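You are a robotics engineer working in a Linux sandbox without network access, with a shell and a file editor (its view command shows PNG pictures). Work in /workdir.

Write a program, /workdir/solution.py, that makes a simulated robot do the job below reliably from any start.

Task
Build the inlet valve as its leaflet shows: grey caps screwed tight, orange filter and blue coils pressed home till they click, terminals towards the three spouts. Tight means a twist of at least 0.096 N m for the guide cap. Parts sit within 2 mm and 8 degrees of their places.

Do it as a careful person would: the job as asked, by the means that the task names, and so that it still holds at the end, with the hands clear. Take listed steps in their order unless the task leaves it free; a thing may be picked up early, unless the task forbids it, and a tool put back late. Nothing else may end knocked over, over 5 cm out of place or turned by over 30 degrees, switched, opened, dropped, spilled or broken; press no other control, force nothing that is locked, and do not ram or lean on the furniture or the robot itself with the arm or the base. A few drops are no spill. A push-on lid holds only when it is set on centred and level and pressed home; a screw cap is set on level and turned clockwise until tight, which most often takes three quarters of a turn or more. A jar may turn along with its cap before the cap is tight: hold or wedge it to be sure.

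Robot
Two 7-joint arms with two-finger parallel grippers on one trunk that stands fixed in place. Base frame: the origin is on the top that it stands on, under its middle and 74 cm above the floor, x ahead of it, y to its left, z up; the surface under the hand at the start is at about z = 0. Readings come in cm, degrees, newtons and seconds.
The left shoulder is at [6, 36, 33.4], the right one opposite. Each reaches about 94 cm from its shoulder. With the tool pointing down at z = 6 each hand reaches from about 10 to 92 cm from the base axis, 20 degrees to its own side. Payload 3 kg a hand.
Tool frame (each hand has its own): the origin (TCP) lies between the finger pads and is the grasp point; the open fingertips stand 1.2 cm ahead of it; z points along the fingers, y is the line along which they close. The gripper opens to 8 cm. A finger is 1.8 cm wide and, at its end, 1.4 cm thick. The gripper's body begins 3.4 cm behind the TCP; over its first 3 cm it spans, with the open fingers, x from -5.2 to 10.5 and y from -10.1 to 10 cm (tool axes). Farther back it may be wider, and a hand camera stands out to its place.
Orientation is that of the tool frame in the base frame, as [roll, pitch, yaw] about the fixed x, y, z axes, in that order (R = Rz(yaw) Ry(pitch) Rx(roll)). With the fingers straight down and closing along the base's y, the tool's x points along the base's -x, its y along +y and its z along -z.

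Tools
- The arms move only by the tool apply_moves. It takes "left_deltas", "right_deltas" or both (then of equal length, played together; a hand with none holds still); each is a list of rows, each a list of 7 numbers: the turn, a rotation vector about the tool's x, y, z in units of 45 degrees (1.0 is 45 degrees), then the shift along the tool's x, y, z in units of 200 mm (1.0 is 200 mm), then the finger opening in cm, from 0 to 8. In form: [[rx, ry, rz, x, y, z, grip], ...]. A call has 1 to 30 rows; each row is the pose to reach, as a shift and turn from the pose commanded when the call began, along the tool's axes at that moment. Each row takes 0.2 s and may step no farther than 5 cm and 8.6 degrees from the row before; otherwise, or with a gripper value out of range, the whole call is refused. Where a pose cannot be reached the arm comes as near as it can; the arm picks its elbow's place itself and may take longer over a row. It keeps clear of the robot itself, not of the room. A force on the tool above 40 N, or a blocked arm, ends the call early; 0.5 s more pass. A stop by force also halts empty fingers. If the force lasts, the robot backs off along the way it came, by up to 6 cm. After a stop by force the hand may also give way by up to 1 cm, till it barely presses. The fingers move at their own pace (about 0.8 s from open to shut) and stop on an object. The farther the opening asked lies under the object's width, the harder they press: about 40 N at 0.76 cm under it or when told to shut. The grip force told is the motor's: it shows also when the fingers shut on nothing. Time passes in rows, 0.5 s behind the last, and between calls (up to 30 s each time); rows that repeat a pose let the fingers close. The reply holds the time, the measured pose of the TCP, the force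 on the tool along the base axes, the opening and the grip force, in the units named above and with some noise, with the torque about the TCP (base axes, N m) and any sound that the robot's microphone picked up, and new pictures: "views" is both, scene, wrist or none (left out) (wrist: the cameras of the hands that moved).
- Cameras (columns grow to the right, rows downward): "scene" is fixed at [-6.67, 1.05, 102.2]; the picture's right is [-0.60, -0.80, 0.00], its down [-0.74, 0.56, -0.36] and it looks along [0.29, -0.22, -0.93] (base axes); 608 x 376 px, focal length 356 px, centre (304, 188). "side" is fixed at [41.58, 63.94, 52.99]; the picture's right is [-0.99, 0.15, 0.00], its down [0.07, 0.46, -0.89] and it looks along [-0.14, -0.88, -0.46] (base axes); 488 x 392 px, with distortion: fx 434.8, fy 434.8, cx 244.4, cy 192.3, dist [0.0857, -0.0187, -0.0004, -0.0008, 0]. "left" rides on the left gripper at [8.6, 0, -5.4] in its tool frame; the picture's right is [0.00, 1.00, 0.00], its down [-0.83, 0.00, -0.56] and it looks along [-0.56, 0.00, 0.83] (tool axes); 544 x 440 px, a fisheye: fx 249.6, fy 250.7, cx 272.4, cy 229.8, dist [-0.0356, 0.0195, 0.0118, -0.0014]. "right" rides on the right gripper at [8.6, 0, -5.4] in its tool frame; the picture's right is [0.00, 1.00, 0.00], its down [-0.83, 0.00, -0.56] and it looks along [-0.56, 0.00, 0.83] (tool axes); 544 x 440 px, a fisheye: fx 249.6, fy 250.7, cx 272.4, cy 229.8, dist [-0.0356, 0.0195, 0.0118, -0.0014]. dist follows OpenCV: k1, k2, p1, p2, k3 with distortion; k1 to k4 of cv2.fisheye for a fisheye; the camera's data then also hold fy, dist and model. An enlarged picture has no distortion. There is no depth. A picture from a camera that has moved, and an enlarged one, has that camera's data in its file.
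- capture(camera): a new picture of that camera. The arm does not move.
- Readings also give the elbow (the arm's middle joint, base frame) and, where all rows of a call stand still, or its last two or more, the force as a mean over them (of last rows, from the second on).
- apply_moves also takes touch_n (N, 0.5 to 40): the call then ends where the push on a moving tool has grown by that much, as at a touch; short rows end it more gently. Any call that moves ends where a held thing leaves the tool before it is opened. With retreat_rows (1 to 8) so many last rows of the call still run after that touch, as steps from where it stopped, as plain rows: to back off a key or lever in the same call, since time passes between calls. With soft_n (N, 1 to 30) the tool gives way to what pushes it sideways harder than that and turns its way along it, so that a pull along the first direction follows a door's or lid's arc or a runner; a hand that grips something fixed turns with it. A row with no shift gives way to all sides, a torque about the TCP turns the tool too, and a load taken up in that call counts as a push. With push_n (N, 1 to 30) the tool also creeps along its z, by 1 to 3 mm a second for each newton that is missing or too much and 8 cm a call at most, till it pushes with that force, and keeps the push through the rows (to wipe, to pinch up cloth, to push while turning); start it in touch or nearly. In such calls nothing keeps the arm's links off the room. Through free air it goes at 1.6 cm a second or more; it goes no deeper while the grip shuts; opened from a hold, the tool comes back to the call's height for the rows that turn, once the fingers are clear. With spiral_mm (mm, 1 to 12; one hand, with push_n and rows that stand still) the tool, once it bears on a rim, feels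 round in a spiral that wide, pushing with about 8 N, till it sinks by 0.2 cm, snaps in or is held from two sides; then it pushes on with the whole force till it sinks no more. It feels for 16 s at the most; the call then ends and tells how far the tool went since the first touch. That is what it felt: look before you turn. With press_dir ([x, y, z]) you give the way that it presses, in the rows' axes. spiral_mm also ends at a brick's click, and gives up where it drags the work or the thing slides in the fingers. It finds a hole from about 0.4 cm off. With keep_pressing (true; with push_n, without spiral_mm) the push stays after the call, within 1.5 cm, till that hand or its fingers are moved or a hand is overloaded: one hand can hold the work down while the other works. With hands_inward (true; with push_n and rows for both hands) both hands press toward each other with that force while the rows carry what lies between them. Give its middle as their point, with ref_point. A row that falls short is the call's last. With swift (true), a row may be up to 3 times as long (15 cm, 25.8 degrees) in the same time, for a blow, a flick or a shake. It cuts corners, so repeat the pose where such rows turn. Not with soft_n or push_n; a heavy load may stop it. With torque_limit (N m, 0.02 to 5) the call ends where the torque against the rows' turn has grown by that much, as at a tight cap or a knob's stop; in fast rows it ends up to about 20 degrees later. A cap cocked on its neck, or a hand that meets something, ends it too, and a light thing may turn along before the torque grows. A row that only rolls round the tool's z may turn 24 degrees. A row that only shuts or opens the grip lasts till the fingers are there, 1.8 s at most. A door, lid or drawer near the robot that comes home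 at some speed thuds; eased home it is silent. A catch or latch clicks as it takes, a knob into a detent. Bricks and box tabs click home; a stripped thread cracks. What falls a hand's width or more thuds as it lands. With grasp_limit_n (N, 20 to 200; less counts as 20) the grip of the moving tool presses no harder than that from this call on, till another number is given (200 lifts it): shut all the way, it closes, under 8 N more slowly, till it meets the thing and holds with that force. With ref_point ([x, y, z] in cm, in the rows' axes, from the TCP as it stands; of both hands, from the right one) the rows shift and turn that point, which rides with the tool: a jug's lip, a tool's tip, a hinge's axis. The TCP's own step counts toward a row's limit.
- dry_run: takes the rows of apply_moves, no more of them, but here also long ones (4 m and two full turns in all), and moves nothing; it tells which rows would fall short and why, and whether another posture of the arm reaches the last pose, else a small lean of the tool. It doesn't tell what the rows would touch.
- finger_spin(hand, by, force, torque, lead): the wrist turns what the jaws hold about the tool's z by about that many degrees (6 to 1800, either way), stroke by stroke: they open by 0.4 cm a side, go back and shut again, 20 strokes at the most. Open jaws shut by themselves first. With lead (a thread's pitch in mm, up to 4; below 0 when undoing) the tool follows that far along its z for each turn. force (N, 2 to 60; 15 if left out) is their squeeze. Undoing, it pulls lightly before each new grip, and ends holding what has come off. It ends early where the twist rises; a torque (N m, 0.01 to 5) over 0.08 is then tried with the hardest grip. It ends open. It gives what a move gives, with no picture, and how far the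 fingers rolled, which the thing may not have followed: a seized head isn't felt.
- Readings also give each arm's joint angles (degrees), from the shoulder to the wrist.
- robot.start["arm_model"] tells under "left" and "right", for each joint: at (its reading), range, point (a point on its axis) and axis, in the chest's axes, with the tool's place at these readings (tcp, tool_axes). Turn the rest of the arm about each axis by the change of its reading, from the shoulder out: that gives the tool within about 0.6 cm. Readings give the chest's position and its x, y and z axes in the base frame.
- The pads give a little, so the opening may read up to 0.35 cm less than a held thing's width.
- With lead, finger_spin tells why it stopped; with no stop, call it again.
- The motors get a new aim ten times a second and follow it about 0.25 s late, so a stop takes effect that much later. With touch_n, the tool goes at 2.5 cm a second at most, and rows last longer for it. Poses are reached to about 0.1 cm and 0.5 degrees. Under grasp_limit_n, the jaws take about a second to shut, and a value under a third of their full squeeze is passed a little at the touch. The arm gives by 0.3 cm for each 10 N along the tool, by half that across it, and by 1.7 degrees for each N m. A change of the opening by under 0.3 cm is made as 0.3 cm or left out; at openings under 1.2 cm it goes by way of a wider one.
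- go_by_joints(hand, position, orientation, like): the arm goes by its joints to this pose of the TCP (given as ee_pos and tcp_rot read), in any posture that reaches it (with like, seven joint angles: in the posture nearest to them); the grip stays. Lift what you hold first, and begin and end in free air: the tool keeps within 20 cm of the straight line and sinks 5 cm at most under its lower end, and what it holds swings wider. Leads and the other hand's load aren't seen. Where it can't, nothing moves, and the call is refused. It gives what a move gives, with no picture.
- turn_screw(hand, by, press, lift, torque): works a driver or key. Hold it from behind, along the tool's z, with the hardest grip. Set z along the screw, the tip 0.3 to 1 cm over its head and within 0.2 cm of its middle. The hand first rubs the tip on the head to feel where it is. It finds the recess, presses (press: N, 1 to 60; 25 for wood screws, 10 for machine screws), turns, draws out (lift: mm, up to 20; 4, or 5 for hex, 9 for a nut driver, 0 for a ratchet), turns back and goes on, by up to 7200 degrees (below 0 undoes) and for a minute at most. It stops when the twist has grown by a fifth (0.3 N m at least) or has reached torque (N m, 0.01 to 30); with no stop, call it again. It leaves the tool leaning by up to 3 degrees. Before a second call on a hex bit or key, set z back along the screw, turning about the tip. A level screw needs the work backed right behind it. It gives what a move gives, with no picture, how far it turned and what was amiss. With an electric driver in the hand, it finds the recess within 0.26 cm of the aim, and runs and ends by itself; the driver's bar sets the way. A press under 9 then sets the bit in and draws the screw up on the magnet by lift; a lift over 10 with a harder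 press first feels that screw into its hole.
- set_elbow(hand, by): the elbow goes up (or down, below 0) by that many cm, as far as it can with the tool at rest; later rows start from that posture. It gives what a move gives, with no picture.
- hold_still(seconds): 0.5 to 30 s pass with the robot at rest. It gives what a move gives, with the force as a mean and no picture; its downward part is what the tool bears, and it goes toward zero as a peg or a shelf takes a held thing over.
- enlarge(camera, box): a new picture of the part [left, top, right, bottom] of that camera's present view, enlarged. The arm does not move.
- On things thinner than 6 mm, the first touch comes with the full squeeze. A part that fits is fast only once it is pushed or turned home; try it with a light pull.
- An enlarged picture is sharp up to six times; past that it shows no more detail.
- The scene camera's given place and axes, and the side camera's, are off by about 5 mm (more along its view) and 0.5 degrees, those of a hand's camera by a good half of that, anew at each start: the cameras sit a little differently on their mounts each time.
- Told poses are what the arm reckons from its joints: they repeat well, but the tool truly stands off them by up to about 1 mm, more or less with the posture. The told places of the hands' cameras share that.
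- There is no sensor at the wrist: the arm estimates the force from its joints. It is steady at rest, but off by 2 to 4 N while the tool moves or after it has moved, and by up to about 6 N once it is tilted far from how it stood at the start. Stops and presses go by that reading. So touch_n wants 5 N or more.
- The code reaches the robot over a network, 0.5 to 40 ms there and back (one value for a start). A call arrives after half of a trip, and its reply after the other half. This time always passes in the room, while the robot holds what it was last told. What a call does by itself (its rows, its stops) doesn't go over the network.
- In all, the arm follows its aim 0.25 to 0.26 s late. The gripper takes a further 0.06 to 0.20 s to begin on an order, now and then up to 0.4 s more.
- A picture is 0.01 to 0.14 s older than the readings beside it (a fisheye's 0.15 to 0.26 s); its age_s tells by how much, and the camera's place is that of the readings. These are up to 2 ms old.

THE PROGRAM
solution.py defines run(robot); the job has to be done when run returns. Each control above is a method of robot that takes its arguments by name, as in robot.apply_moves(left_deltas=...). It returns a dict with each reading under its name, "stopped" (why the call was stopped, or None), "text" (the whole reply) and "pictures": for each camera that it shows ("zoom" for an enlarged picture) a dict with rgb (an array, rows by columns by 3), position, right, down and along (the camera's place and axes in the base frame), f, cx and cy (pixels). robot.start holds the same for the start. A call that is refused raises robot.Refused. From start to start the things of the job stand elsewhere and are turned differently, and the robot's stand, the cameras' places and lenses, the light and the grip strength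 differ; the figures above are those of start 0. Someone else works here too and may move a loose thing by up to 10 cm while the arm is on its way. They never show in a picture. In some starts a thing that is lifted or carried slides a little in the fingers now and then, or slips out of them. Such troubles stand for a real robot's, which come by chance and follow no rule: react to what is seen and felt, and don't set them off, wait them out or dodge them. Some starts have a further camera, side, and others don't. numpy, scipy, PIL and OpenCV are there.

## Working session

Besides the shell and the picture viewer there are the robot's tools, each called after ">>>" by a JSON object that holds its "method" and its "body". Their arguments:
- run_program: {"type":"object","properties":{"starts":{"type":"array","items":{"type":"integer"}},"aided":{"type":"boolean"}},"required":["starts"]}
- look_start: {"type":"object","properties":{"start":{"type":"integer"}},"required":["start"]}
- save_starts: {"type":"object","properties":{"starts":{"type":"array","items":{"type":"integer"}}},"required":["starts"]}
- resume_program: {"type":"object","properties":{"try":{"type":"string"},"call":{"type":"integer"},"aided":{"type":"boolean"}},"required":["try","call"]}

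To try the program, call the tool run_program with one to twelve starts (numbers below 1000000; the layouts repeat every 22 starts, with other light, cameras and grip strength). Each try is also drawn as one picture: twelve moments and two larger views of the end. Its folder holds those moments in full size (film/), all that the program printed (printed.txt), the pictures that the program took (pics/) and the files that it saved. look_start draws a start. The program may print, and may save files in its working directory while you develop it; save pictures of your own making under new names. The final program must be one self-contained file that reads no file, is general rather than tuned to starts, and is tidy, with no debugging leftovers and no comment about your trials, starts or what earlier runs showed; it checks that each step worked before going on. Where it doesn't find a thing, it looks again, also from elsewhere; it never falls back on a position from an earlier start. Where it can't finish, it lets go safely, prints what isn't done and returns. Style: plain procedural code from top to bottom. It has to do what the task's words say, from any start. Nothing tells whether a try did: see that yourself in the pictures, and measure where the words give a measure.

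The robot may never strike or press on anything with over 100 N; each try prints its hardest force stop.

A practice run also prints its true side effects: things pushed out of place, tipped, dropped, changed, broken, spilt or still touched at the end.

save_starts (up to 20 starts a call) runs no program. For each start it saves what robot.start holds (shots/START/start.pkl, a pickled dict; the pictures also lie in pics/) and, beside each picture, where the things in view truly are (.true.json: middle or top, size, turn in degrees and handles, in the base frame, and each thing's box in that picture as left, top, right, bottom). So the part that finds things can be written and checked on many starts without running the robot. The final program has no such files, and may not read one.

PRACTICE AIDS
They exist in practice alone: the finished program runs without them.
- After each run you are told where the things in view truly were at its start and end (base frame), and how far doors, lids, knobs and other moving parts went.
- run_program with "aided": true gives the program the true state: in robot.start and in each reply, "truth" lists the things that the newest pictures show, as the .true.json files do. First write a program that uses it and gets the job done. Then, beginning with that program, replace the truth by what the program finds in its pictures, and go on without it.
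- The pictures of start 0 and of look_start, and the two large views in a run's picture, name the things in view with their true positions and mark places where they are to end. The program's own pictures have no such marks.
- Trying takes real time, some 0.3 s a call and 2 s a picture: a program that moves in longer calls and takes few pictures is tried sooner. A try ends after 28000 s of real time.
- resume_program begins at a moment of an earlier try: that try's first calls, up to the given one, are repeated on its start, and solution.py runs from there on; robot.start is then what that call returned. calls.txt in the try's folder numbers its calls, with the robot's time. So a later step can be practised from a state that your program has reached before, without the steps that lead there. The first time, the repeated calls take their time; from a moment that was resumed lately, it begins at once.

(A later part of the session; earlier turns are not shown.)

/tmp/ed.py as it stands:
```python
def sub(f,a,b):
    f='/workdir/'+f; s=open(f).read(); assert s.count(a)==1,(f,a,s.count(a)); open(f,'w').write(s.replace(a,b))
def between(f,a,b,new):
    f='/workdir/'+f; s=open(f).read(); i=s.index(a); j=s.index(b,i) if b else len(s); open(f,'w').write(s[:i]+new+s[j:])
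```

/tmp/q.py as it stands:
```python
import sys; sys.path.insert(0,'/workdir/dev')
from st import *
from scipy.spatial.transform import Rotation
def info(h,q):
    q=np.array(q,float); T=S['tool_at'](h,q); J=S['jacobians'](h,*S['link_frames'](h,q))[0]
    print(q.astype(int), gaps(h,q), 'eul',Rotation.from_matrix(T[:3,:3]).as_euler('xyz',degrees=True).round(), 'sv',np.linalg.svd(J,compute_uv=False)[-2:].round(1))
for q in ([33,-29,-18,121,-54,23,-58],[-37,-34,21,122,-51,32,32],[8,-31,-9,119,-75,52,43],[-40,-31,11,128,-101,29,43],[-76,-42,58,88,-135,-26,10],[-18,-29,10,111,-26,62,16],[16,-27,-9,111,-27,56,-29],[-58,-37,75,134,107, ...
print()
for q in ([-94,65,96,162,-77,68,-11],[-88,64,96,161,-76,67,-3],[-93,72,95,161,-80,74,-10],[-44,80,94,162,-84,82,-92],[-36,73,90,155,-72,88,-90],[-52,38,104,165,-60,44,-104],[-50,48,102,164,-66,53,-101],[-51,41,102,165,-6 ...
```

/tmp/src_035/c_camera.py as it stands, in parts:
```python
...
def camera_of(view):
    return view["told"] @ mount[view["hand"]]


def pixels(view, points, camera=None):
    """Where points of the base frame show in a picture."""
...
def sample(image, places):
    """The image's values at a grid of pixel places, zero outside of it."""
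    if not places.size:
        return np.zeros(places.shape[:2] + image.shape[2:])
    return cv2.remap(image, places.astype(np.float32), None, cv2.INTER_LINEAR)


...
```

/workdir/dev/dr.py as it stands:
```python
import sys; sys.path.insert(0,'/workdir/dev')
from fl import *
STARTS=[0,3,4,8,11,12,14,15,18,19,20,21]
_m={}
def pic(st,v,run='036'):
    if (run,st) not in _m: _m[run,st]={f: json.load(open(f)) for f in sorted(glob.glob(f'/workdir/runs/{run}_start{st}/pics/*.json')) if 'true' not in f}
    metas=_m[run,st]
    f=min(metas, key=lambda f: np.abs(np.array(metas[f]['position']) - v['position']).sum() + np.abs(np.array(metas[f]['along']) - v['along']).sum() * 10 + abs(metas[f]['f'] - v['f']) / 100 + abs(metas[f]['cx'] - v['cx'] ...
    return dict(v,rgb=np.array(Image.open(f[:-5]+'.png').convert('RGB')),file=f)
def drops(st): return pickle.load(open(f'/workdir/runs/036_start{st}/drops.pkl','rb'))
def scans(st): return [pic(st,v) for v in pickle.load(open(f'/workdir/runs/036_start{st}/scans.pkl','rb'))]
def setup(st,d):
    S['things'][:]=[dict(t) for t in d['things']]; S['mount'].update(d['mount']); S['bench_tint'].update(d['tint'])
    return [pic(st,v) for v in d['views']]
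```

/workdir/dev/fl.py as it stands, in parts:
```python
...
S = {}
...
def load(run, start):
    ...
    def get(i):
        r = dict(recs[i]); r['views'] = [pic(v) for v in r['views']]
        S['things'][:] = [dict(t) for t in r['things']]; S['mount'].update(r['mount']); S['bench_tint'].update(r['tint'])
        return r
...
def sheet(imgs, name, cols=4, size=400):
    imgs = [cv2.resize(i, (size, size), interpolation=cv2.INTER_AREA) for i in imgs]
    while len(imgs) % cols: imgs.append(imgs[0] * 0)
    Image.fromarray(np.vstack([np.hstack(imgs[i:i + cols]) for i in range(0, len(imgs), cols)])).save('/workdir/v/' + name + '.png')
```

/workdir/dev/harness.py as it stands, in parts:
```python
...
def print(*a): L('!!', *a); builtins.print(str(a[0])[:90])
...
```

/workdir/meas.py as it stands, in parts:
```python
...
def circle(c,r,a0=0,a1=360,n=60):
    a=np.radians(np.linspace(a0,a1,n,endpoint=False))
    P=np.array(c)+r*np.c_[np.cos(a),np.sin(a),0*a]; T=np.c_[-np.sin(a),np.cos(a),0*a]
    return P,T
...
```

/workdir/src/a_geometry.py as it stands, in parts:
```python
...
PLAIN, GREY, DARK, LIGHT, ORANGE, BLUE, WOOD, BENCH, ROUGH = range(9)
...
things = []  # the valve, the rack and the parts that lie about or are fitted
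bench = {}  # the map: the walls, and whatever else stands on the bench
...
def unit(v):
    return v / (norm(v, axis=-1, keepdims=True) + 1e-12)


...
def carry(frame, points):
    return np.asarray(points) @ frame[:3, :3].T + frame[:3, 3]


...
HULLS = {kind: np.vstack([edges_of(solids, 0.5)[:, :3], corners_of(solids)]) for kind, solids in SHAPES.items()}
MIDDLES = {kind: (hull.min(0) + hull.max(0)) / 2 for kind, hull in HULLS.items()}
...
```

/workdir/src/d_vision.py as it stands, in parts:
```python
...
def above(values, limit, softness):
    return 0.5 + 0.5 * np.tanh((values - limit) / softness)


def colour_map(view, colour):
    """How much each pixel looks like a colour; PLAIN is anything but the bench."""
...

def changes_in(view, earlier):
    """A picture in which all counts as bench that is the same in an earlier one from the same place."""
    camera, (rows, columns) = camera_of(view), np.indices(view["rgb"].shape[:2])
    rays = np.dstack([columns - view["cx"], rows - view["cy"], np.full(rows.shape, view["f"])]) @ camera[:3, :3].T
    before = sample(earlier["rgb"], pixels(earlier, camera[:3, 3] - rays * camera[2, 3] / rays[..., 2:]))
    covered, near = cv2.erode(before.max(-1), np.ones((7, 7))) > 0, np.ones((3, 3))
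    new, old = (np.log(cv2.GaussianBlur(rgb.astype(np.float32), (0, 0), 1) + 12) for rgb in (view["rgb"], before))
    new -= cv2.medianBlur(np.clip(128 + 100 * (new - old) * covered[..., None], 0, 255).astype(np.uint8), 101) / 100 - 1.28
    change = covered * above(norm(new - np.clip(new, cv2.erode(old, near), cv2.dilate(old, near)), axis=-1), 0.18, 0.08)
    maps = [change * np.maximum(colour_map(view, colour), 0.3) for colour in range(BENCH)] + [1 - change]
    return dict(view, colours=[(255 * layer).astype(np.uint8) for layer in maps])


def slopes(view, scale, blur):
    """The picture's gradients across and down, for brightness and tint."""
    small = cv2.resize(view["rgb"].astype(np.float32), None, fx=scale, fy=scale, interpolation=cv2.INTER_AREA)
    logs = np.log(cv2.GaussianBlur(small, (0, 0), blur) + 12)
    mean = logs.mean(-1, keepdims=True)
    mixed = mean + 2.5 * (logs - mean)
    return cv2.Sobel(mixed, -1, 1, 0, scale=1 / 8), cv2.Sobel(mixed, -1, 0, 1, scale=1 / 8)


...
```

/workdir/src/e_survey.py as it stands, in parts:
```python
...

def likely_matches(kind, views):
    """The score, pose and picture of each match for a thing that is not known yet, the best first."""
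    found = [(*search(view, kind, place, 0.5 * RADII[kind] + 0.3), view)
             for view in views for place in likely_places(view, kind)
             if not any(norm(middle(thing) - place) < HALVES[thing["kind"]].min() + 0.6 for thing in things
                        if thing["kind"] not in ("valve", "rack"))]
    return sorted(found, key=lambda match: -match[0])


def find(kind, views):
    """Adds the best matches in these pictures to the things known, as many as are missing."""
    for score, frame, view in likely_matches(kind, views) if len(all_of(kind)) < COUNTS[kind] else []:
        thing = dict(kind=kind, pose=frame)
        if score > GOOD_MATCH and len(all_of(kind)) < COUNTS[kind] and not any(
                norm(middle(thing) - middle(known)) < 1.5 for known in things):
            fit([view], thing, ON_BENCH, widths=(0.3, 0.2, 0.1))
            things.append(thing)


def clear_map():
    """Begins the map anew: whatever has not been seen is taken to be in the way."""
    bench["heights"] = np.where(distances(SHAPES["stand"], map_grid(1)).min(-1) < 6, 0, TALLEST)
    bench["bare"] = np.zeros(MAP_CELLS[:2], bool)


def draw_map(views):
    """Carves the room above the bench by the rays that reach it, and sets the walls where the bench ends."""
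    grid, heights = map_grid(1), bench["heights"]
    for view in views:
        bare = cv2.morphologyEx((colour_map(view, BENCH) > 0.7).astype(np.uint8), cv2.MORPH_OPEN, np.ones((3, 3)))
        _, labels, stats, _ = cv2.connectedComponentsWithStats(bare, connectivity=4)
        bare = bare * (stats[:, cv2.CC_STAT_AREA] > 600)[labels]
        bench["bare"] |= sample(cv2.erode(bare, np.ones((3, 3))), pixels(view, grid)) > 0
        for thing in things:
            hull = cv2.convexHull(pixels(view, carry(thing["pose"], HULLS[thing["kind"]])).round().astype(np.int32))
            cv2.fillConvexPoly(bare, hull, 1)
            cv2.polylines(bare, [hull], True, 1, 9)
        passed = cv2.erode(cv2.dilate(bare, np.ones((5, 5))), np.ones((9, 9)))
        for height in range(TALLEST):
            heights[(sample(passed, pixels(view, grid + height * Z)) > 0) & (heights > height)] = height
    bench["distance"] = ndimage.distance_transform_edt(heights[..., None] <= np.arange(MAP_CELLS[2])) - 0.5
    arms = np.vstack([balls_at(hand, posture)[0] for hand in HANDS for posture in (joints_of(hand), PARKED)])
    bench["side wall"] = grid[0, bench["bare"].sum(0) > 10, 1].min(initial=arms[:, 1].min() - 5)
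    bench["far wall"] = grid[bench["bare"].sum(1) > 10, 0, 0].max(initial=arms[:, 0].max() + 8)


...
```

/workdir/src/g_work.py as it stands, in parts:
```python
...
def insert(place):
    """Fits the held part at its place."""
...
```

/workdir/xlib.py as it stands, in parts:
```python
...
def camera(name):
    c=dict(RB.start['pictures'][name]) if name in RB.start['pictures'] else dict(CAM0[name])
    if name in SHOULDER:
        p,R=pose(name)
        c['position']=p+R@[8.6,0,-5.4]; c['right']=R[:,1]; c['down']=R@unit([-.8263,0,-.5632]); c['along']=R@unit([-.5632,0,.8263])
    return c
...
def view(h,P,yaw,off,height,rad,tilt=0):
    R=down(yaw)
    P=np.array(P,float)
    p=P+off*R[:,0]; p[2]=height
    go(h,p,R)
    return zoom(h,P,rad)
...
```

```bash
cd /workdir; ls -lt /tmp/*.py | head -8; cat /tmp/q5.py; echo ------; cat /tmp/q4.py; echo -----; cat dev/x3.py
```

```text
-rw-r--r-- 1 agent agent   46 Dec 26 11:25 /tmp/cfg.py
-rw-r--r-- 1 agent agent 1200 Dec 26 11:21 /tmp/g1.py
-rw-r--r-- 1 agent agent  601 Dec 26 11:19 /tmp/n3.py
-rw-r--r-- 1 agent agent 2216 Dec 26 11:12 /tmp/n2.py
-rw-r--r-- 1 agent agent 1547 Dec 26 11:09 /tmp/n1.py
-rw-r--r-- 1 agent agent 1389 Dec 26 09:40 /tmp/e.py
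-rw-r--r-- 1 agent agent  611 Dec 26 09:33 /tmp/q5.py
-rw-r--r-- 1 agent agent 4047 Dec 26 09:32 /tmp/q4.py
exec(open('/tmp/q.py').read().split('for q in')[0])
for q in ([-86,-77,109,162,59,101,-74],[-92,-59,108,164,50,86,-65],[-84,-64,97,165,46,94,-67]):
    q=np.array(q,float);T=S['tool_at']('right',q); print(T[:3,3])
    sol,pts=S['hand_model'](6.6); P=S['carry'](T,pts); r=np.linalg.norm(P[:,:2]-(6,-36),axis=1)
    for lo in range(0,34,3):
        m=(P[:,2]>=lo)&(P[:,2]<lo+3)
        if m.any(): k=np.argmin(np.where(m,r,99)); print(lo,r[k].round(1),pts[k])
    c=S['balls_at']('right',q)[0]; B=S['BALLS']
    print([(i,round(c[i,2]),round(np.linalg.norm(c[i,:2]-(6,-36))-B[i,4],1)) for i in range(18,len(B))])
------
exec(open('/tmp/q.py').read().split('for q in')[0])
R=[r for f in sorted(glob.glob('/workdir/runs/034*/views.pkl')) for r in pickle.load(open(f,'rb'))]
from collections import defaultdict
st=defaultdict(list)
for r in R:
    r['dq']=np.abs(r['got']-r['like']).max() if 'got' in r else -1
    r['len']=np.abs(r['a']-r['like']).max()
    if r['tag']=='rand': st[round(r['len'])].append(r['dq'])
for k in sorted(st):
    d=np.array(st[k]); print(k,len(d),'refused',(d<0).sum(),'dev>15',(d>15).sum(),'>8',(d>8).sum(),'median',np.median(d).round(1))
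for r in R:
    if r['tag'][0]=='A' and (r['dq']<0 or r['dq']>8): print(r['tag'],r['a'].round(),r['like'].round(),r.get('got'))
print()
n=0
for i,r in enumerate(R):
    if r['tag']=='rand' and (r['dq']<0 or r['dq']>15) and n<45:
        n+=1
        fol=[]
        for x in R[i+1:i+5]:
            if x['tag']=='rand': break
            fol.append((x['tag'][:2],round(x['dq'])))
        J=S['jacobians']('left',*S['link_frames']('left',r['like']))[0]
        print(round(r['len']),r['like'].astype(int),S['tool_at']('left',r['like'])[:3,3].round(),np.linalg.svd(J,compute_uv=False)[-1].round(1),r['got'].astype(int) if 'got' in r else 'R',r.get('stopped') or '',fol)
print('A runs',sum(r['tag'][0]=='A' for r in R))
Q=[r for r in R if r['tag']=='rand' and r['len']>15]
bad=np.array([r['dq']<0 or r['dq']>15 for r in Q]); L=np.array([r['like'] for r in Q])
ax,org=S['link_frames']('left',L)
sv=np.linalg.svd(S['jacobians']('left',ax,org),compute_uv=False)[:,-1]
F={'z':org[:,6,2],'x':org[:,6,0],'y':org[:,6,1],'toolz_z':ax[:,6,2,2],'sv':sv,'lee':S['leeway'](L),'elz':org[:,3,2],'elx':org[:,3,0],'ely':org[:,3,1],**{f'q{i+1}':L[:,i] for i in range(7)}}
def mn(r):
    q=r['a'][None]
    T=S['tool_at']('left',r['like'])
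    for _ in range(6): q,s=S['follow']('left',q,T)
    return np.abs(q[0]-r['like']).max()
F['minnorm']=np.array([mn(r) for r in Q])
for k,v in F.items():
    o=np.argsort(v); print(k,' '.join(f'{v[c].mean():.1f}:{bad[c].mean()*100:.0f}' for c in np.array_split(o,10)))
print('BALLS')
Q=[r for r in R if 'got' in r and not r.get('stopped')]
dev=np.array([np.linalg.norm(S['balls_at']('left',r['got'])-S['balls_at']('left',r['like']),axis=-1).max() for r in Q])
ln=np.array([np.abs(r['a']-r['like'])[:6].max() for r in Q]); z=np.array([S['tool_at']('left',r['like'])[2,3] for r in Q])
for lo,hi in ((0,8),(8,11),(11,16),(16,21),(21,31),(31,100)):
    for zl,zh in ((0,40),(40,75),(75,200)):
        m=(ln>lo)&(ln<=hi)&(z>zl)&(z<=zh); print(lo,hi,zl,m.sum(),np.sort(dev[m])[::-1][:8].round(0))
print('FEAT')
Q=[r for r in R if r['tag']=='rand' and r['len']>15 and not r.get('stopped')]
dev=np.array([np.linalg.norm(S['balls_at']('left',r['got'])-S['balls_at']('left',r['like']),axis=-1).max() if 'got' in r else 99 for r in Q])
bad=dev>6; L=np.array([r['like'] for r in Q]); ax,org=S['link_frames']('left',L)
sh=S['SHOULDER']['left']; el=org[:,3]; wr=org[:,5]; tl=org[:,6]
u=S['unit'](wr-sh); e=el-sh; e=S['unit'](e-S['dot'](e,u)[:,None]*u); up=np.array([0,0,1.])-u[:,2:]*u; up=S['unit'](up)
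sw=np.degrees(np.arctan2(S['dot'](np.cross(up,e),u),S['dot'](up,e)))
F={'el-wr':el[:,2]-wr[:,2],'el-tl':el[:,2]-tl[:,2],'swivel':sw,'elev':np.degrees(np.arcsin(u[:,2])),'wrz':wr[:,2],'rad':np.linalg.norm((wr-sh)[:,:2],axis=1),'trad':np.linalg.norm((tl-sh)[:,:2],axis=1),'q1':L[:,0],'az':np.degrees(np.arctan2(*(wr-sh)[:,1::-1].T)),'wx':np.einsum('ni,ni->n',wr-sh,np.stack([np.cos(np.radians(-L[:,0])),np.sin(np.radians(-L[:,0])),0*L[:,0]],1))}
for k,v in F.items():
    o=np.argsort(v); print(k,' '.join(f'{v[c].mean():.0f}:{bad[c].mean()*100:.0f}' for c in np.array_split(o,14)))
import matplotlib; matplotlib.use('Agg'); import matplotlib.pyplot as P
fig,A=P.subplots(2,3,figsize=(18,10))
for a,(x,y) in zip(A.flat,(('swivel','elev'),('rad','wrz'),('wx','elev'),('q1','az'),('swivel','el-wr'),('trad','el-tl'))):
    a.scatter(F[x][~bad],F[y][~bad],s=5,c='g'); a.scatter(F[x][bad],F[y][bad],s=14,c='r'); a.set_xlabel(x); a.set_ylabel(y)
P.tight_layout(); P.savefig('/workdir/v/f.png',dpi=70)
-----


# ---- drop experiment (dev only)
def finish():
    rng = np.random.default_rng(int(abs(now['left_ee_pos'][1] * 1000 + middle(all_of('coil')[0])[0] * 1000)))
    drops = []
    order = ['plunger', 'diaphragm', 'filter', 'plunger', 'cap', 'diaphragm', 'coil', 'plunger', 'diaphragm', 'cap', 'coil']
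    pickle.dump([_slim(v) for v in _scans], open('scans.pkl', 'wb'))
    for kind in order:
        try:
            parts = [p for p in loose(kind) if not p.get('done')]
            place = next(p for p in PLACES if p[0] == kind) if kind == 'filter' else (kind, 0.0, float(rng.choice(SEATS)))
            for _ in range(2):
                if not held and parts:
                    plan = plan_direct(parts, place) or (kind == 'cap' and plan_fetch(parts))
                    if not plan: break
                    take(plan)
            if not held: continue
            hand = held['hand']
            mode = rng.choice(['origin', 'sight', 'over', 'mid'], p=[0.35, 0.25, 0.2, 0.2] if kind == 'plunger' else [0.15, 0.35, 0.25, 0.25])
            if mode != 'origin':
                grip = held if held['fits'] else dict(held, inside=grasp_of(dict(kind=kind, pose=np.eye(4)), 0, 0)['inside'])
                act = plan_fitting(hand, grip, place, all_of('valve'))
                if act is None: mode = 'origin'
                else:
                    travel(hand, act['posture'])
                    if mode != 'sight': move(hand, act['way'][1])
                    if mode == 'mid': lower(hand, raised(act['goal'], FITS[kind]['entry'] + rng.uniform(1.2, 3)))
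            at = tool(hand) @ held['inside']; at = carry(at, MIDDLES[kind])
            before = [dict(t) for t in things]
            heard.clear(); set_opening(hand, held['width'] + 2); held.clear(); command('hold_still', seconds=3); sounds = list(heard)
            rise(hand, 14)
            post = min(POSTS, key=lambda p: abs(p[1] - at[1]))
            views = scan([post])
            truth = now.get('truth') or []
            cands = [t for t in truth if _KIND.get(t['name']) == kind and not any(norm(np.array(t['centre']) - middle(k)) < 0.9 for k in all_of(kind))]
            if not cands:
                command('capture', camera='scene'); truth = now.get('truth') or []
                cands = [t for t in truth if _KIND.get(t['name']) == kind and not any(norm(np.array(t['centre']) - middle(k)) < 0.9 for k in all_of(kind))]
            t = min(cands, key=lambda t: norm(np.array(t['centre']) - at)) if cands else None
            v = all_of('valve')[0]['pose'][:3, 3]
            L('DROP', kind, mode, at - v * (1, 1, 0), '->', t and (np.array(t['centre']) - v * (1, 1, 0), t['tilt'], t['yaw'], t['foot_top_z']), sounds)
            drops.append(dict(kind=kind, mode=mode, at=at, truth=t, all=truth, things=before, views=[_slim(x) for x in views], wide=_slim(bench['views'][-1]), mount=dict(mount), tint=dict(bench_tint)))
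            pickle.dump(drops, open('drops.pkl', 'wb'))
            if t:
                A = turn(Z, t['yaw'] - 90) @ turn(Y, t['tilt'])
                things.append(dict(kind=kind, pose=pose(np.array(t['centre']) - carry(A, MIDDLES[kind])) @ A, floor=t['foot_top_z'][0], done=True))
        except Trouble as trouble:
            print(trouble)
            try: recover()
            except Trouble: pass
_scans = []
_scan = scan
def scan(posts):
    v = _scan(posts); _scans.extend(v); return v
```

```bash
cd /workdir; cat /tmp/n2.py; cat /tmp/n3.py
```

```text
import sys,time; sys.path.insert(0,'/workdir/dev')
from dr import *
from numpy.linalg import norm
globals().update({k:S[k] for k in ('pixels','carry','camera_of','sample','above','middle','unit','MIDDLES','HALVES','RADII','HULLS','angle_between','Z','map_grid','colour_map','ndimage')})
def mid(v): 
    c=camera_of(v); r=c[:3,:3]@np.array([272-v['cx'],272-v['cy'],v['f']]); return c[:3,3]-r*c[2,3]/r[2]
def places(view,kind):
    grid,size=map_grid(0.4,HALVES[kind].min()),RADII[kind]/0.4
    clue=colour_map(view,0).copy()
    for t in S['things']:
        if t['kind'] not in ('valve','rack'):
            cv2.fillConvexPoly(clue,cv2.convexHull(pixels(view,carry(t['pose'],HULLS[t['kind']])).round().astype(np.int32)),0)
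    px=pixels(view,grid)
    clue,top=sample(clue,px),sample(colour_map(view,7),px)
    blob=cv2.GaussianBlur(clue,(0,0),size/4)-cv2.GaussianBlur(clue,(0,0),size)
    peaks=(blob==ndimage.maximum_filter(blob,int(size)+1))&(blob>0.12)
    return grid[peaks],blob[peaks]
def off(view,p,c):
    e=camera_of(view)[:3,3]; return norm(np.cross(unit(p-e),c-e))
for st in map(int,sys.argv[1:]):
  sc=scans(st)
  for i,d in enumerate(drops(st)):
    if not d['truth']: continue
    views=setup(st,d); c=np.array(d['truth']['centre']); kind=d['kind']; res=[]; t0=time.time(); same=''
    for w in views:
        e=min(sc,key=lambda o:norm(mid(o)-mid(w))+norm(o['told'][:3,3]-w['told'][:3,3])); same+='S' if e['hand']==w['hand'] and norm(e['told']-w['told'])<0.5 else 'd'
        S['keep_changes'](w,e)
        for p,b in zip(*places(w,kind)):
            m=S['matches'](w,kind,p,0.5*RADII[kind]+0.3,S['RESTS'][kind])
            res.append((m[0][0],b,w,p))
    res.sort(key=lambda r:-r[0]); out=[]
    for s,b,w,p in res[:4]:
        m=S['matches'](w,kind,p,0.5*RADII[kind]+0.3,S['RESTS'][kind]+S['PROPPED']); o=off(w,carry(m[0][1],MIDDLES[kind]),c)
        out.append(f"{'*' if o<0.8 else ''}{s:.2f}/{m[0][0]:.2f} b{b:.2f}"+(f" t{angle_between(m[0][1][:3,2],Z):.0f} o{o:.2f}" if o<0.8 else ''))
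    vis=min(np.abs(pixels(w,c)-272).max() for w in views)<265
    print(st,i,kind[:4],'t',d['truth']['tilt'],'z',c[2],same,'' if vis else 'OUT',len(res),' | '.join(out),f'{time.time()-t0:.0f}s',flush=True)
import sys; sys.argv,args=sys.argv[:1],sys.argv[1:]
exec(open('/tmp/n2.py').read())
ims=[]
for a in args:
    st,i=map(int,a.split('.')); sc=scans(st)
    d=drops(st)[i]; views=setup(st,d); c=np.array(d['truth']['centre'])
    w=min(views,key=lambda w:np.abs(pixels(w,c)-272).max())
    e=min(sc,key=lambda o:norm(mid(o)-mid(w))+norm(o['told'][:3,3]-w['told'][:3,3]))
    S['keep_changes'](w,e)
    im=w['rgb'].copy(); cv2.circle(im,tuple(pixels(w,c).astype(int)),40,(255,0,0),1); cv2.putText(im,a,(5,20),0,0.7,(255,0,0),2)
    ims+=[im,np.dstack([w['colours'][0]]*3)]
sheet(ims,'d2',cols=4,size=380)
```

```bash
cd /workdir; cat > /tmp/ed1.py <<'EOF'
exec(open('/workdir/dev/ed.py').read())
between('src/d_vision.py', 'def changes_in(', 'def slopes(', '''def painted_over(mask, view, covered, line):
    """A picture's mask, set wherever it shows these things and in a line of some width around each."""
    for thing in covered:
        hull = cv2.convexHull(pixels(view, carry(thing["pose"], HULLS[thing["kind"]])).round().astype(np.int32))
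        cv2.fillConvexPoly(mask, hull, 1)
        cv2.polylines(mask, [hull], True, 1, line)
    return mask


def changes_in(view, earlier):
    """A picture in which the fixtures and foreign things of an earlier one from the same place count as bench."""
    camera, (rows, columns) = camera_of(view), np.indices(view["rgb"].shape[:2])
    rays = np.dstack([columns - view["cx"], rows - view["cy"], np.full(rows.shape, view["f"])]) @ camera[:3, :3].T
    places = pixels(earlier, camera[:3, 3] - rays * camera[2, 3] / rays[..., 2:])
    free = painted_over((colour_map(earlier, BENCH) > 0.5).astype(np.uint8), earlier, bench["laid out"], 15)
    before, free = sample(earlier["rgb"], places), sample(cv2.erode(free, np.ones((7, 7))), places) > 0
    covered, near = cv2.erode(before.max(-1), np.ones((7, 7))) > 0, np.ones((3, 3))
    new, old = (np.log(cv2.GaussianBlur(rgb.astype(np.float32), (0, 0), 1) + 12) for rgb in (view["rgb"], before))
    new -= cv2.medianBlur(np.clip(128 + 100 * (new - old) * covered[..., None], 0, 255).astype(np.uint8), 101) / 100 - 1.28
    change = covered * above(norm(new - np.clip(new, cv2.erode(old, near), cv2.dilate(old, near)), axis=-1), 0.18, 0.08)
    maps = [change * np.maximum(colour_map(view, colour), 0.3) for colour in range(BENCH)] + [1 - change]
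    return dict(view, colours=[(255 * np.where(free, colour_map(view, colour), layer)).astype(np.uint8)
                               for colour, layer in enumerate(maps)])


''')
sub('src/e_survey.py', '''        for thing in things:
            hull = cv2.convexHull(pixels(view, carry(thing["pose"], HULLS[thing["kind"]])).round().astype(np.int32))
            cv2.fillConvexPoly(bare, hull, 1)
            cv2.polylines(bare, [hull], True, 1, 9)
        passed = cv2.erode(cv2.dilate(bare, np.ones((5, 5))), np.ones((9, 9)))
''', '''        passed = cv2.erode(cv2.dilate(painted_over(bare, view, things, 9), np.ones((5, 5))), np.ones((9, 9)))
''')
sub('src/e_survey.py', '''        find(kind, views)
    clear_map()
''', '''        find(kind, views)
    bench["laid out"] = [dict(thing) for thing in things[2:] if not thing.get("propped")]
    clear_map()
''')
EOF
cat dev/ed.py; cp src/d_vision.py /tmp/d_old.py; python /tmp/ed1.py; grep -n "def slopes" -B3 src/d_vision.py | head; cat > /tmp/n4.py <<'EOF'
import sys,time; sys.path.insert(0,'/workdir/dev')
from dr import *
from numpy.linalg import norm
globals().update({k:S[k] for k in ('pixels','carry','camera_of','sample','above','middle','unit','MIDDLES','HALVES','RADII','HULLS','angle_between','Z','map_grid','colour_map','ndimage')})
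src=open('/tmp/d_old.py').read(); exec(src[src.index('def changes_in('):src.index('def slopes(')].replace('changes_in','changes_old'),S)
def mid(v): 
    c=camera_of(v); r=c[:3,:3]@np.array([272-v['cx'],272-v['cy'],v['f']]); return c[:3,3]-r*c[2,3]/r[2]
def off(view,p,c):
    e=camera_of(view)[:3,3]; return norm(np.cross(unit(p-e),c-e))
for st in map(int,sys.argv[1:]):
  sc=scans(st); S['bench']['laid out']=[t for t in pickle.load(open(f'/workdir/runs/036_start{st}/stock.pkl','rb'))[0][2:] if t['kind']!='plunger']
  for i,d in enumerate(drops(st)):
    if not d['truth']: continue
    views=setup(st,d); c=np.array(d['truth']['centre']); kind=d['kind']
    if min(np.abs(pixels(w,c)-272).max() for w in views)>265: continue
    es=[min(sc,key=lambda o:norm(mid(o)-mid(w))+norm(o['told'][:3,3]-w['told'][:3,3])) for w in views]; out=[]
    for fn in ('changes_old','changes_in'):
        m=S['likely_matches'](kind,[S[fn](w,e) for w,e in zip(views,es)])
        good=[s for s,f,w in m if off(w,carry(f,MIDDLES[kind]),c)<0.8]; bad=[s for s,f,w in m if off(w,carry(f,MIDDLES[kind]),c)>2]
        out.append(f"{max(good,default=0):.2f}/{max(bad,default=0):.2f}")
    print(st,i,kind[:4],'t',d['truth']['tilt'],'z',c[2],*out,flush=True)
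EOF
(python /tmp/n4.py 0 3 4 8 11 12 > /tmp/o1.txt 2>&1 &  python /tmp/n4.py 14 15 18 19 20 21 > /tmp/o2.txt 2>&1; wait); cat /tmp/o1.txt /tmp/o2.txt | sort -k3,3 -k7,7n | awk '{printf "%s.%s %s t%s z%s %s %s | ", $1,$2,$3,$5,$7,$8,$9; if (NR%3==0) print ""}'
```

```text
def sub(f,a,b):
    f='/workdir/'+f; s=open(f).read(); assert s.count(a)==1,(f,a,s.count(a)); open(f,'w').write(s.replace(a,b))
def between(f,a,b,new):
    f='/workdir/'+f; s=open(f).read(); i=s.index(a); j=s.index(b,i) if b else len(s); open(f,'w').write(s[:i]+new+s[j:])
65-                               for colour, layer in enumerate(maps)])
66-
67-
68:def slopes(view, scale, blur):
0.7 cap t111 z1.3 0.59/0.00 0.80/0.43 | 12.4 cap t111 z1.3 0.61/0.59 0.80/0.56 | 14.7 cap t111 z1.3 0.00/0.61 0.80/0.61 | 
15.2 cap t111 z1.3 0.00/0.63 0.00/0.78 | 18.3 cap t111 z1.3 0.59/0.74 0.76/0.74 | 19.4 cap t111 z1.3 0.68/0.64 0.78/0.76 | 
20.6 cap t111 z1.3 0.00/0.55 0.00/0.55 | 21.7 cap t111 z1.3 0.63/0.71 0.80/0.71 | 4.7 cap t111 z1.3 0.65/0.70 0.78/0.70 | 
8.4 cap t111 z1.3 0.68/0.55 0.79/0.56 | 8.6 cap t111 z1.3 0.71/0.57 0.79/0.56 | 21.4 cap t127 z1.8 0.00/0.70 0.00/0.70 | 
4.4 cap t127 z1.8 0.00/0.57 0.00/0.57 | 11.4 cap t0 z2.4 0.62/0.61 0.83/0.61 | 12.7 cap t0 z2.4 0.68/0.60 0.85/0.56 | 
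3.4 cap t0 z2.4 0.68/0.64 0.83/0.64 | 14.3 cap t0 z3.4 0.75/0.57 0.75/0.53 | 15.5 cap t0 z3.4 0.78/0.74 0.82/0.77 | 
3.7 cap t119 z4.2 0.75/0.60 0.75/0.60 | 0.5 coil t0 z1.4 0.71/0.00 0.87/0.00 | 18.5 coil t0 z6.3 0.65/0.00 0.65/0.00 | 
11.1 diap t0 z0.7 0.80/0.64 0.93/0.64 | 12.1 diap t0 z0.7 0.90/0.45 0.95/0.58 | 12.5 diap t0 z0.7 0.90/0.56 0.97/0.56 | 
14.1 diap t0 z0.7 0.00/0.38 0.94/0.43 | 20.4 diap t0 z0.7 0.94/0.55 0.98/0.55 | 21.5 diap t0 z0.7 0.89/0.83 0.96/0.83 | 
4.1 diap t0 z0.7 0.36/0.48 0.00/0.48 | 11.2 diap t123 z0.9 0.26/0.62 0.00/0.62 | 14.4 diap t123 z0.9 0.61/0.69 0.75/0.61 | 
20.1 diap t123 z0.9 0.66/0.55 0.83/0.55 | 8.1 diap t104 z1.1 0.56/0.50 0.63/0.50 | 20.5 diap t49 z1.3 0.64/0.58 0.64/0.58 | 
0.4 diap t0 z1.7 0.93/0.76 0.93/0.76 | 3.5 diap t0 z1.7 1.00/0.74 1.00/0.74 | 15.4 diap t0 z3.8 0.93/0.54 0.93/0.58 | 
18.1 diap t0 z3.8 0.91/0.52 0.91/0.53 | 19.1 diap t0 z3.8 0.92/0.53 0.92/0.53 | 0.1 diap t123 z4.0 0.77/0.55 0.77/0.55 | 
14.6 diap t134 z4.0 0.69/0.66 0.69/0.66 | 19.5 diap t21 z4.1 0.84/0.94 0.84/0.94 | 21.1 diap t18 z4.1 0.83/0.53 0.83/0.53 | 
4.5 diap t43 z4.3 0.75/0.54 0.75/0.54 | 18.4 diap t0 z5.1 0.82/0.93 0.82/0.93 | 3.1 diap t0 z7.0 0.73/0.39 0.73/0.50 | 
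20.2 filt t81 z1.2 0.69/0.00 0.81/0.00 | 4.2 filt t81 z1.2 0.00/0.53 0.00/0.53 | 8.2 filt t81 z1.2 0.68/0.00 0.71/0.00 | 
3.2 filt t0 z1.4 0.90/0.49 0.99/0.49 | 21.2 filt t0 z4.6 0.96/0.00 0.96/0.00 | 12.2 filt t15 z5.2 0.91/0.49 0.91/0.49 | 
14.5 plun t90 z0.4 0.62/0.73 0.73/0.74 | 18.2 plun t90 z0.4 0.71/0.68 0.77/0.68 | 19.0 plun t90 z0.4 0.61/0.76 0.72/0.79 | 
21.3 plun t90 z0.4 0.61/0.63 0.71/0.63 | 3.3 plun t90 z0.4 0.64/0.65 0.70/0.68 | 4.3 plun t90 z0.4 0.67/0.69 0.81/0.69 | 
4.6 plun t90 z0.4 0.66/0.68 0.81/0.69 | 11.3 plun t114 z0.8 0.59/0.79 0.70/0.79 | 0.0 plun t90 z1.4 0.87/0.70 0.87/0.82 | 
0.6 plun t90 z1.4 0.71/0.85 0.71/0.85 | 11.0 plun t90 z1.4 0.79/0.00 0.79/0.79 | 12.0 plun t90 z1.4 0.78/0.62 0.78/0.64 | 
12.3 plun t90 z1.4 0.82/0.62 0.82/0.79 | 15.3 plun t90 z1.4 0.76/0.70 0.76/0.78 | 19.6 plun t90 z1.4 0.82/0.69 0.82/0.71 | 
3.6 plun t90 z1.4 0.84/0.61 0.84/0.63 | 14.2 plun t89 z1.5 0.75/0.75 0.75/0.75 | 18.6 plun t90 z1.6 0.70/0.68 0.72/0.68 | 
20.3 plun t90 z1.6 0.70/0.76 0.70/0.76 | 12.6 plun t0 z1.9 0.62/0.76 0.62/0.76 | 14.0 plun t15 z1.9 0.60/0.69 0.60/0.67 | 
15.1 plun t0 z1.9 0.73/0.70 0.73/0.70 | 18.0 plun t0 z1.9 0.00/0.70 0.00/0.68 | 8.0 plun t0 z1.9 0.00/0.71 0.00/0.71 | 
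8.3 plun t12 z1.9 0.76/0.66 0.76/0.66 | 8.5 plun t0 z1.9 0.65/0.74 0.65/0.74 | 21.6 plun t59 z2.1 0.74/0.68 0.74/0.73 | 
4.0 plun t75 z3.8 0.64/0.68 0.64/0.68 | 0.2 plun t0 z4.7 0.57/0.86 0.57/0.86 | 15.0 plun t0 z4.7 0.70/0.66 0.70/0.75 | 
19.3 plun t0 z4.7 0.00/0.59 0.00/0.75 | 20.0 plun t0 z4.7 0.00/0.00 0.00/0.80 | 21.0 plun t0 z4.7 0.61/0.67 0.61/0.67 | 
3.0 plun t0 z4.7 0.65/0.23 0.65/0.67 | 
```

```bash
cd /workdir; cat > /tmp/n5.py <<'EOF'
import sys; sys.argv,args=sys.argv[:1],sys.argv[1:]
exec(open('/tmp/n4.py').read())
ims=[]
for a in args:
    st,i=map(int,a.split('.')); sc=scans(st); S['bench']['laid out']=[t for t in pickle.load(open(f'/workdir/runs/036_start{st}/stock.pkl','rb'))[0][2:] if t['kind']!='plunger']
    d=drops(st)[i]; views=setup(st,d); c=np.array(d['truth']['centre'])
    w=min(views,key=lambda w:np.abs(pixels(w,c)-272).max())
    e=min(sc,key=lambda o:norm(mid(o)-mid(w))+norm(o['told'][:3,3]-w['told'][:3,3]))
    w=S['changes_in'](w,e)
    im=w['rgb'].copy(); cv2.circle(im,tuple(pixels(w,c).astype(int)),40,(255,0,0),1); cv2.putText(im,a,(5,20),0,0.7,(255,0,0),2)
    ims+=[im,np.dstack([w['colours'][S['CLUES'][d['kind']]]]*3)]
sheet(ims,'d2',cols=4,size=340)
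EOF
python /tmp/n5.py 4.1 11.2 20.6 21.4 4.2 15.2
```

```text
(no output)
```

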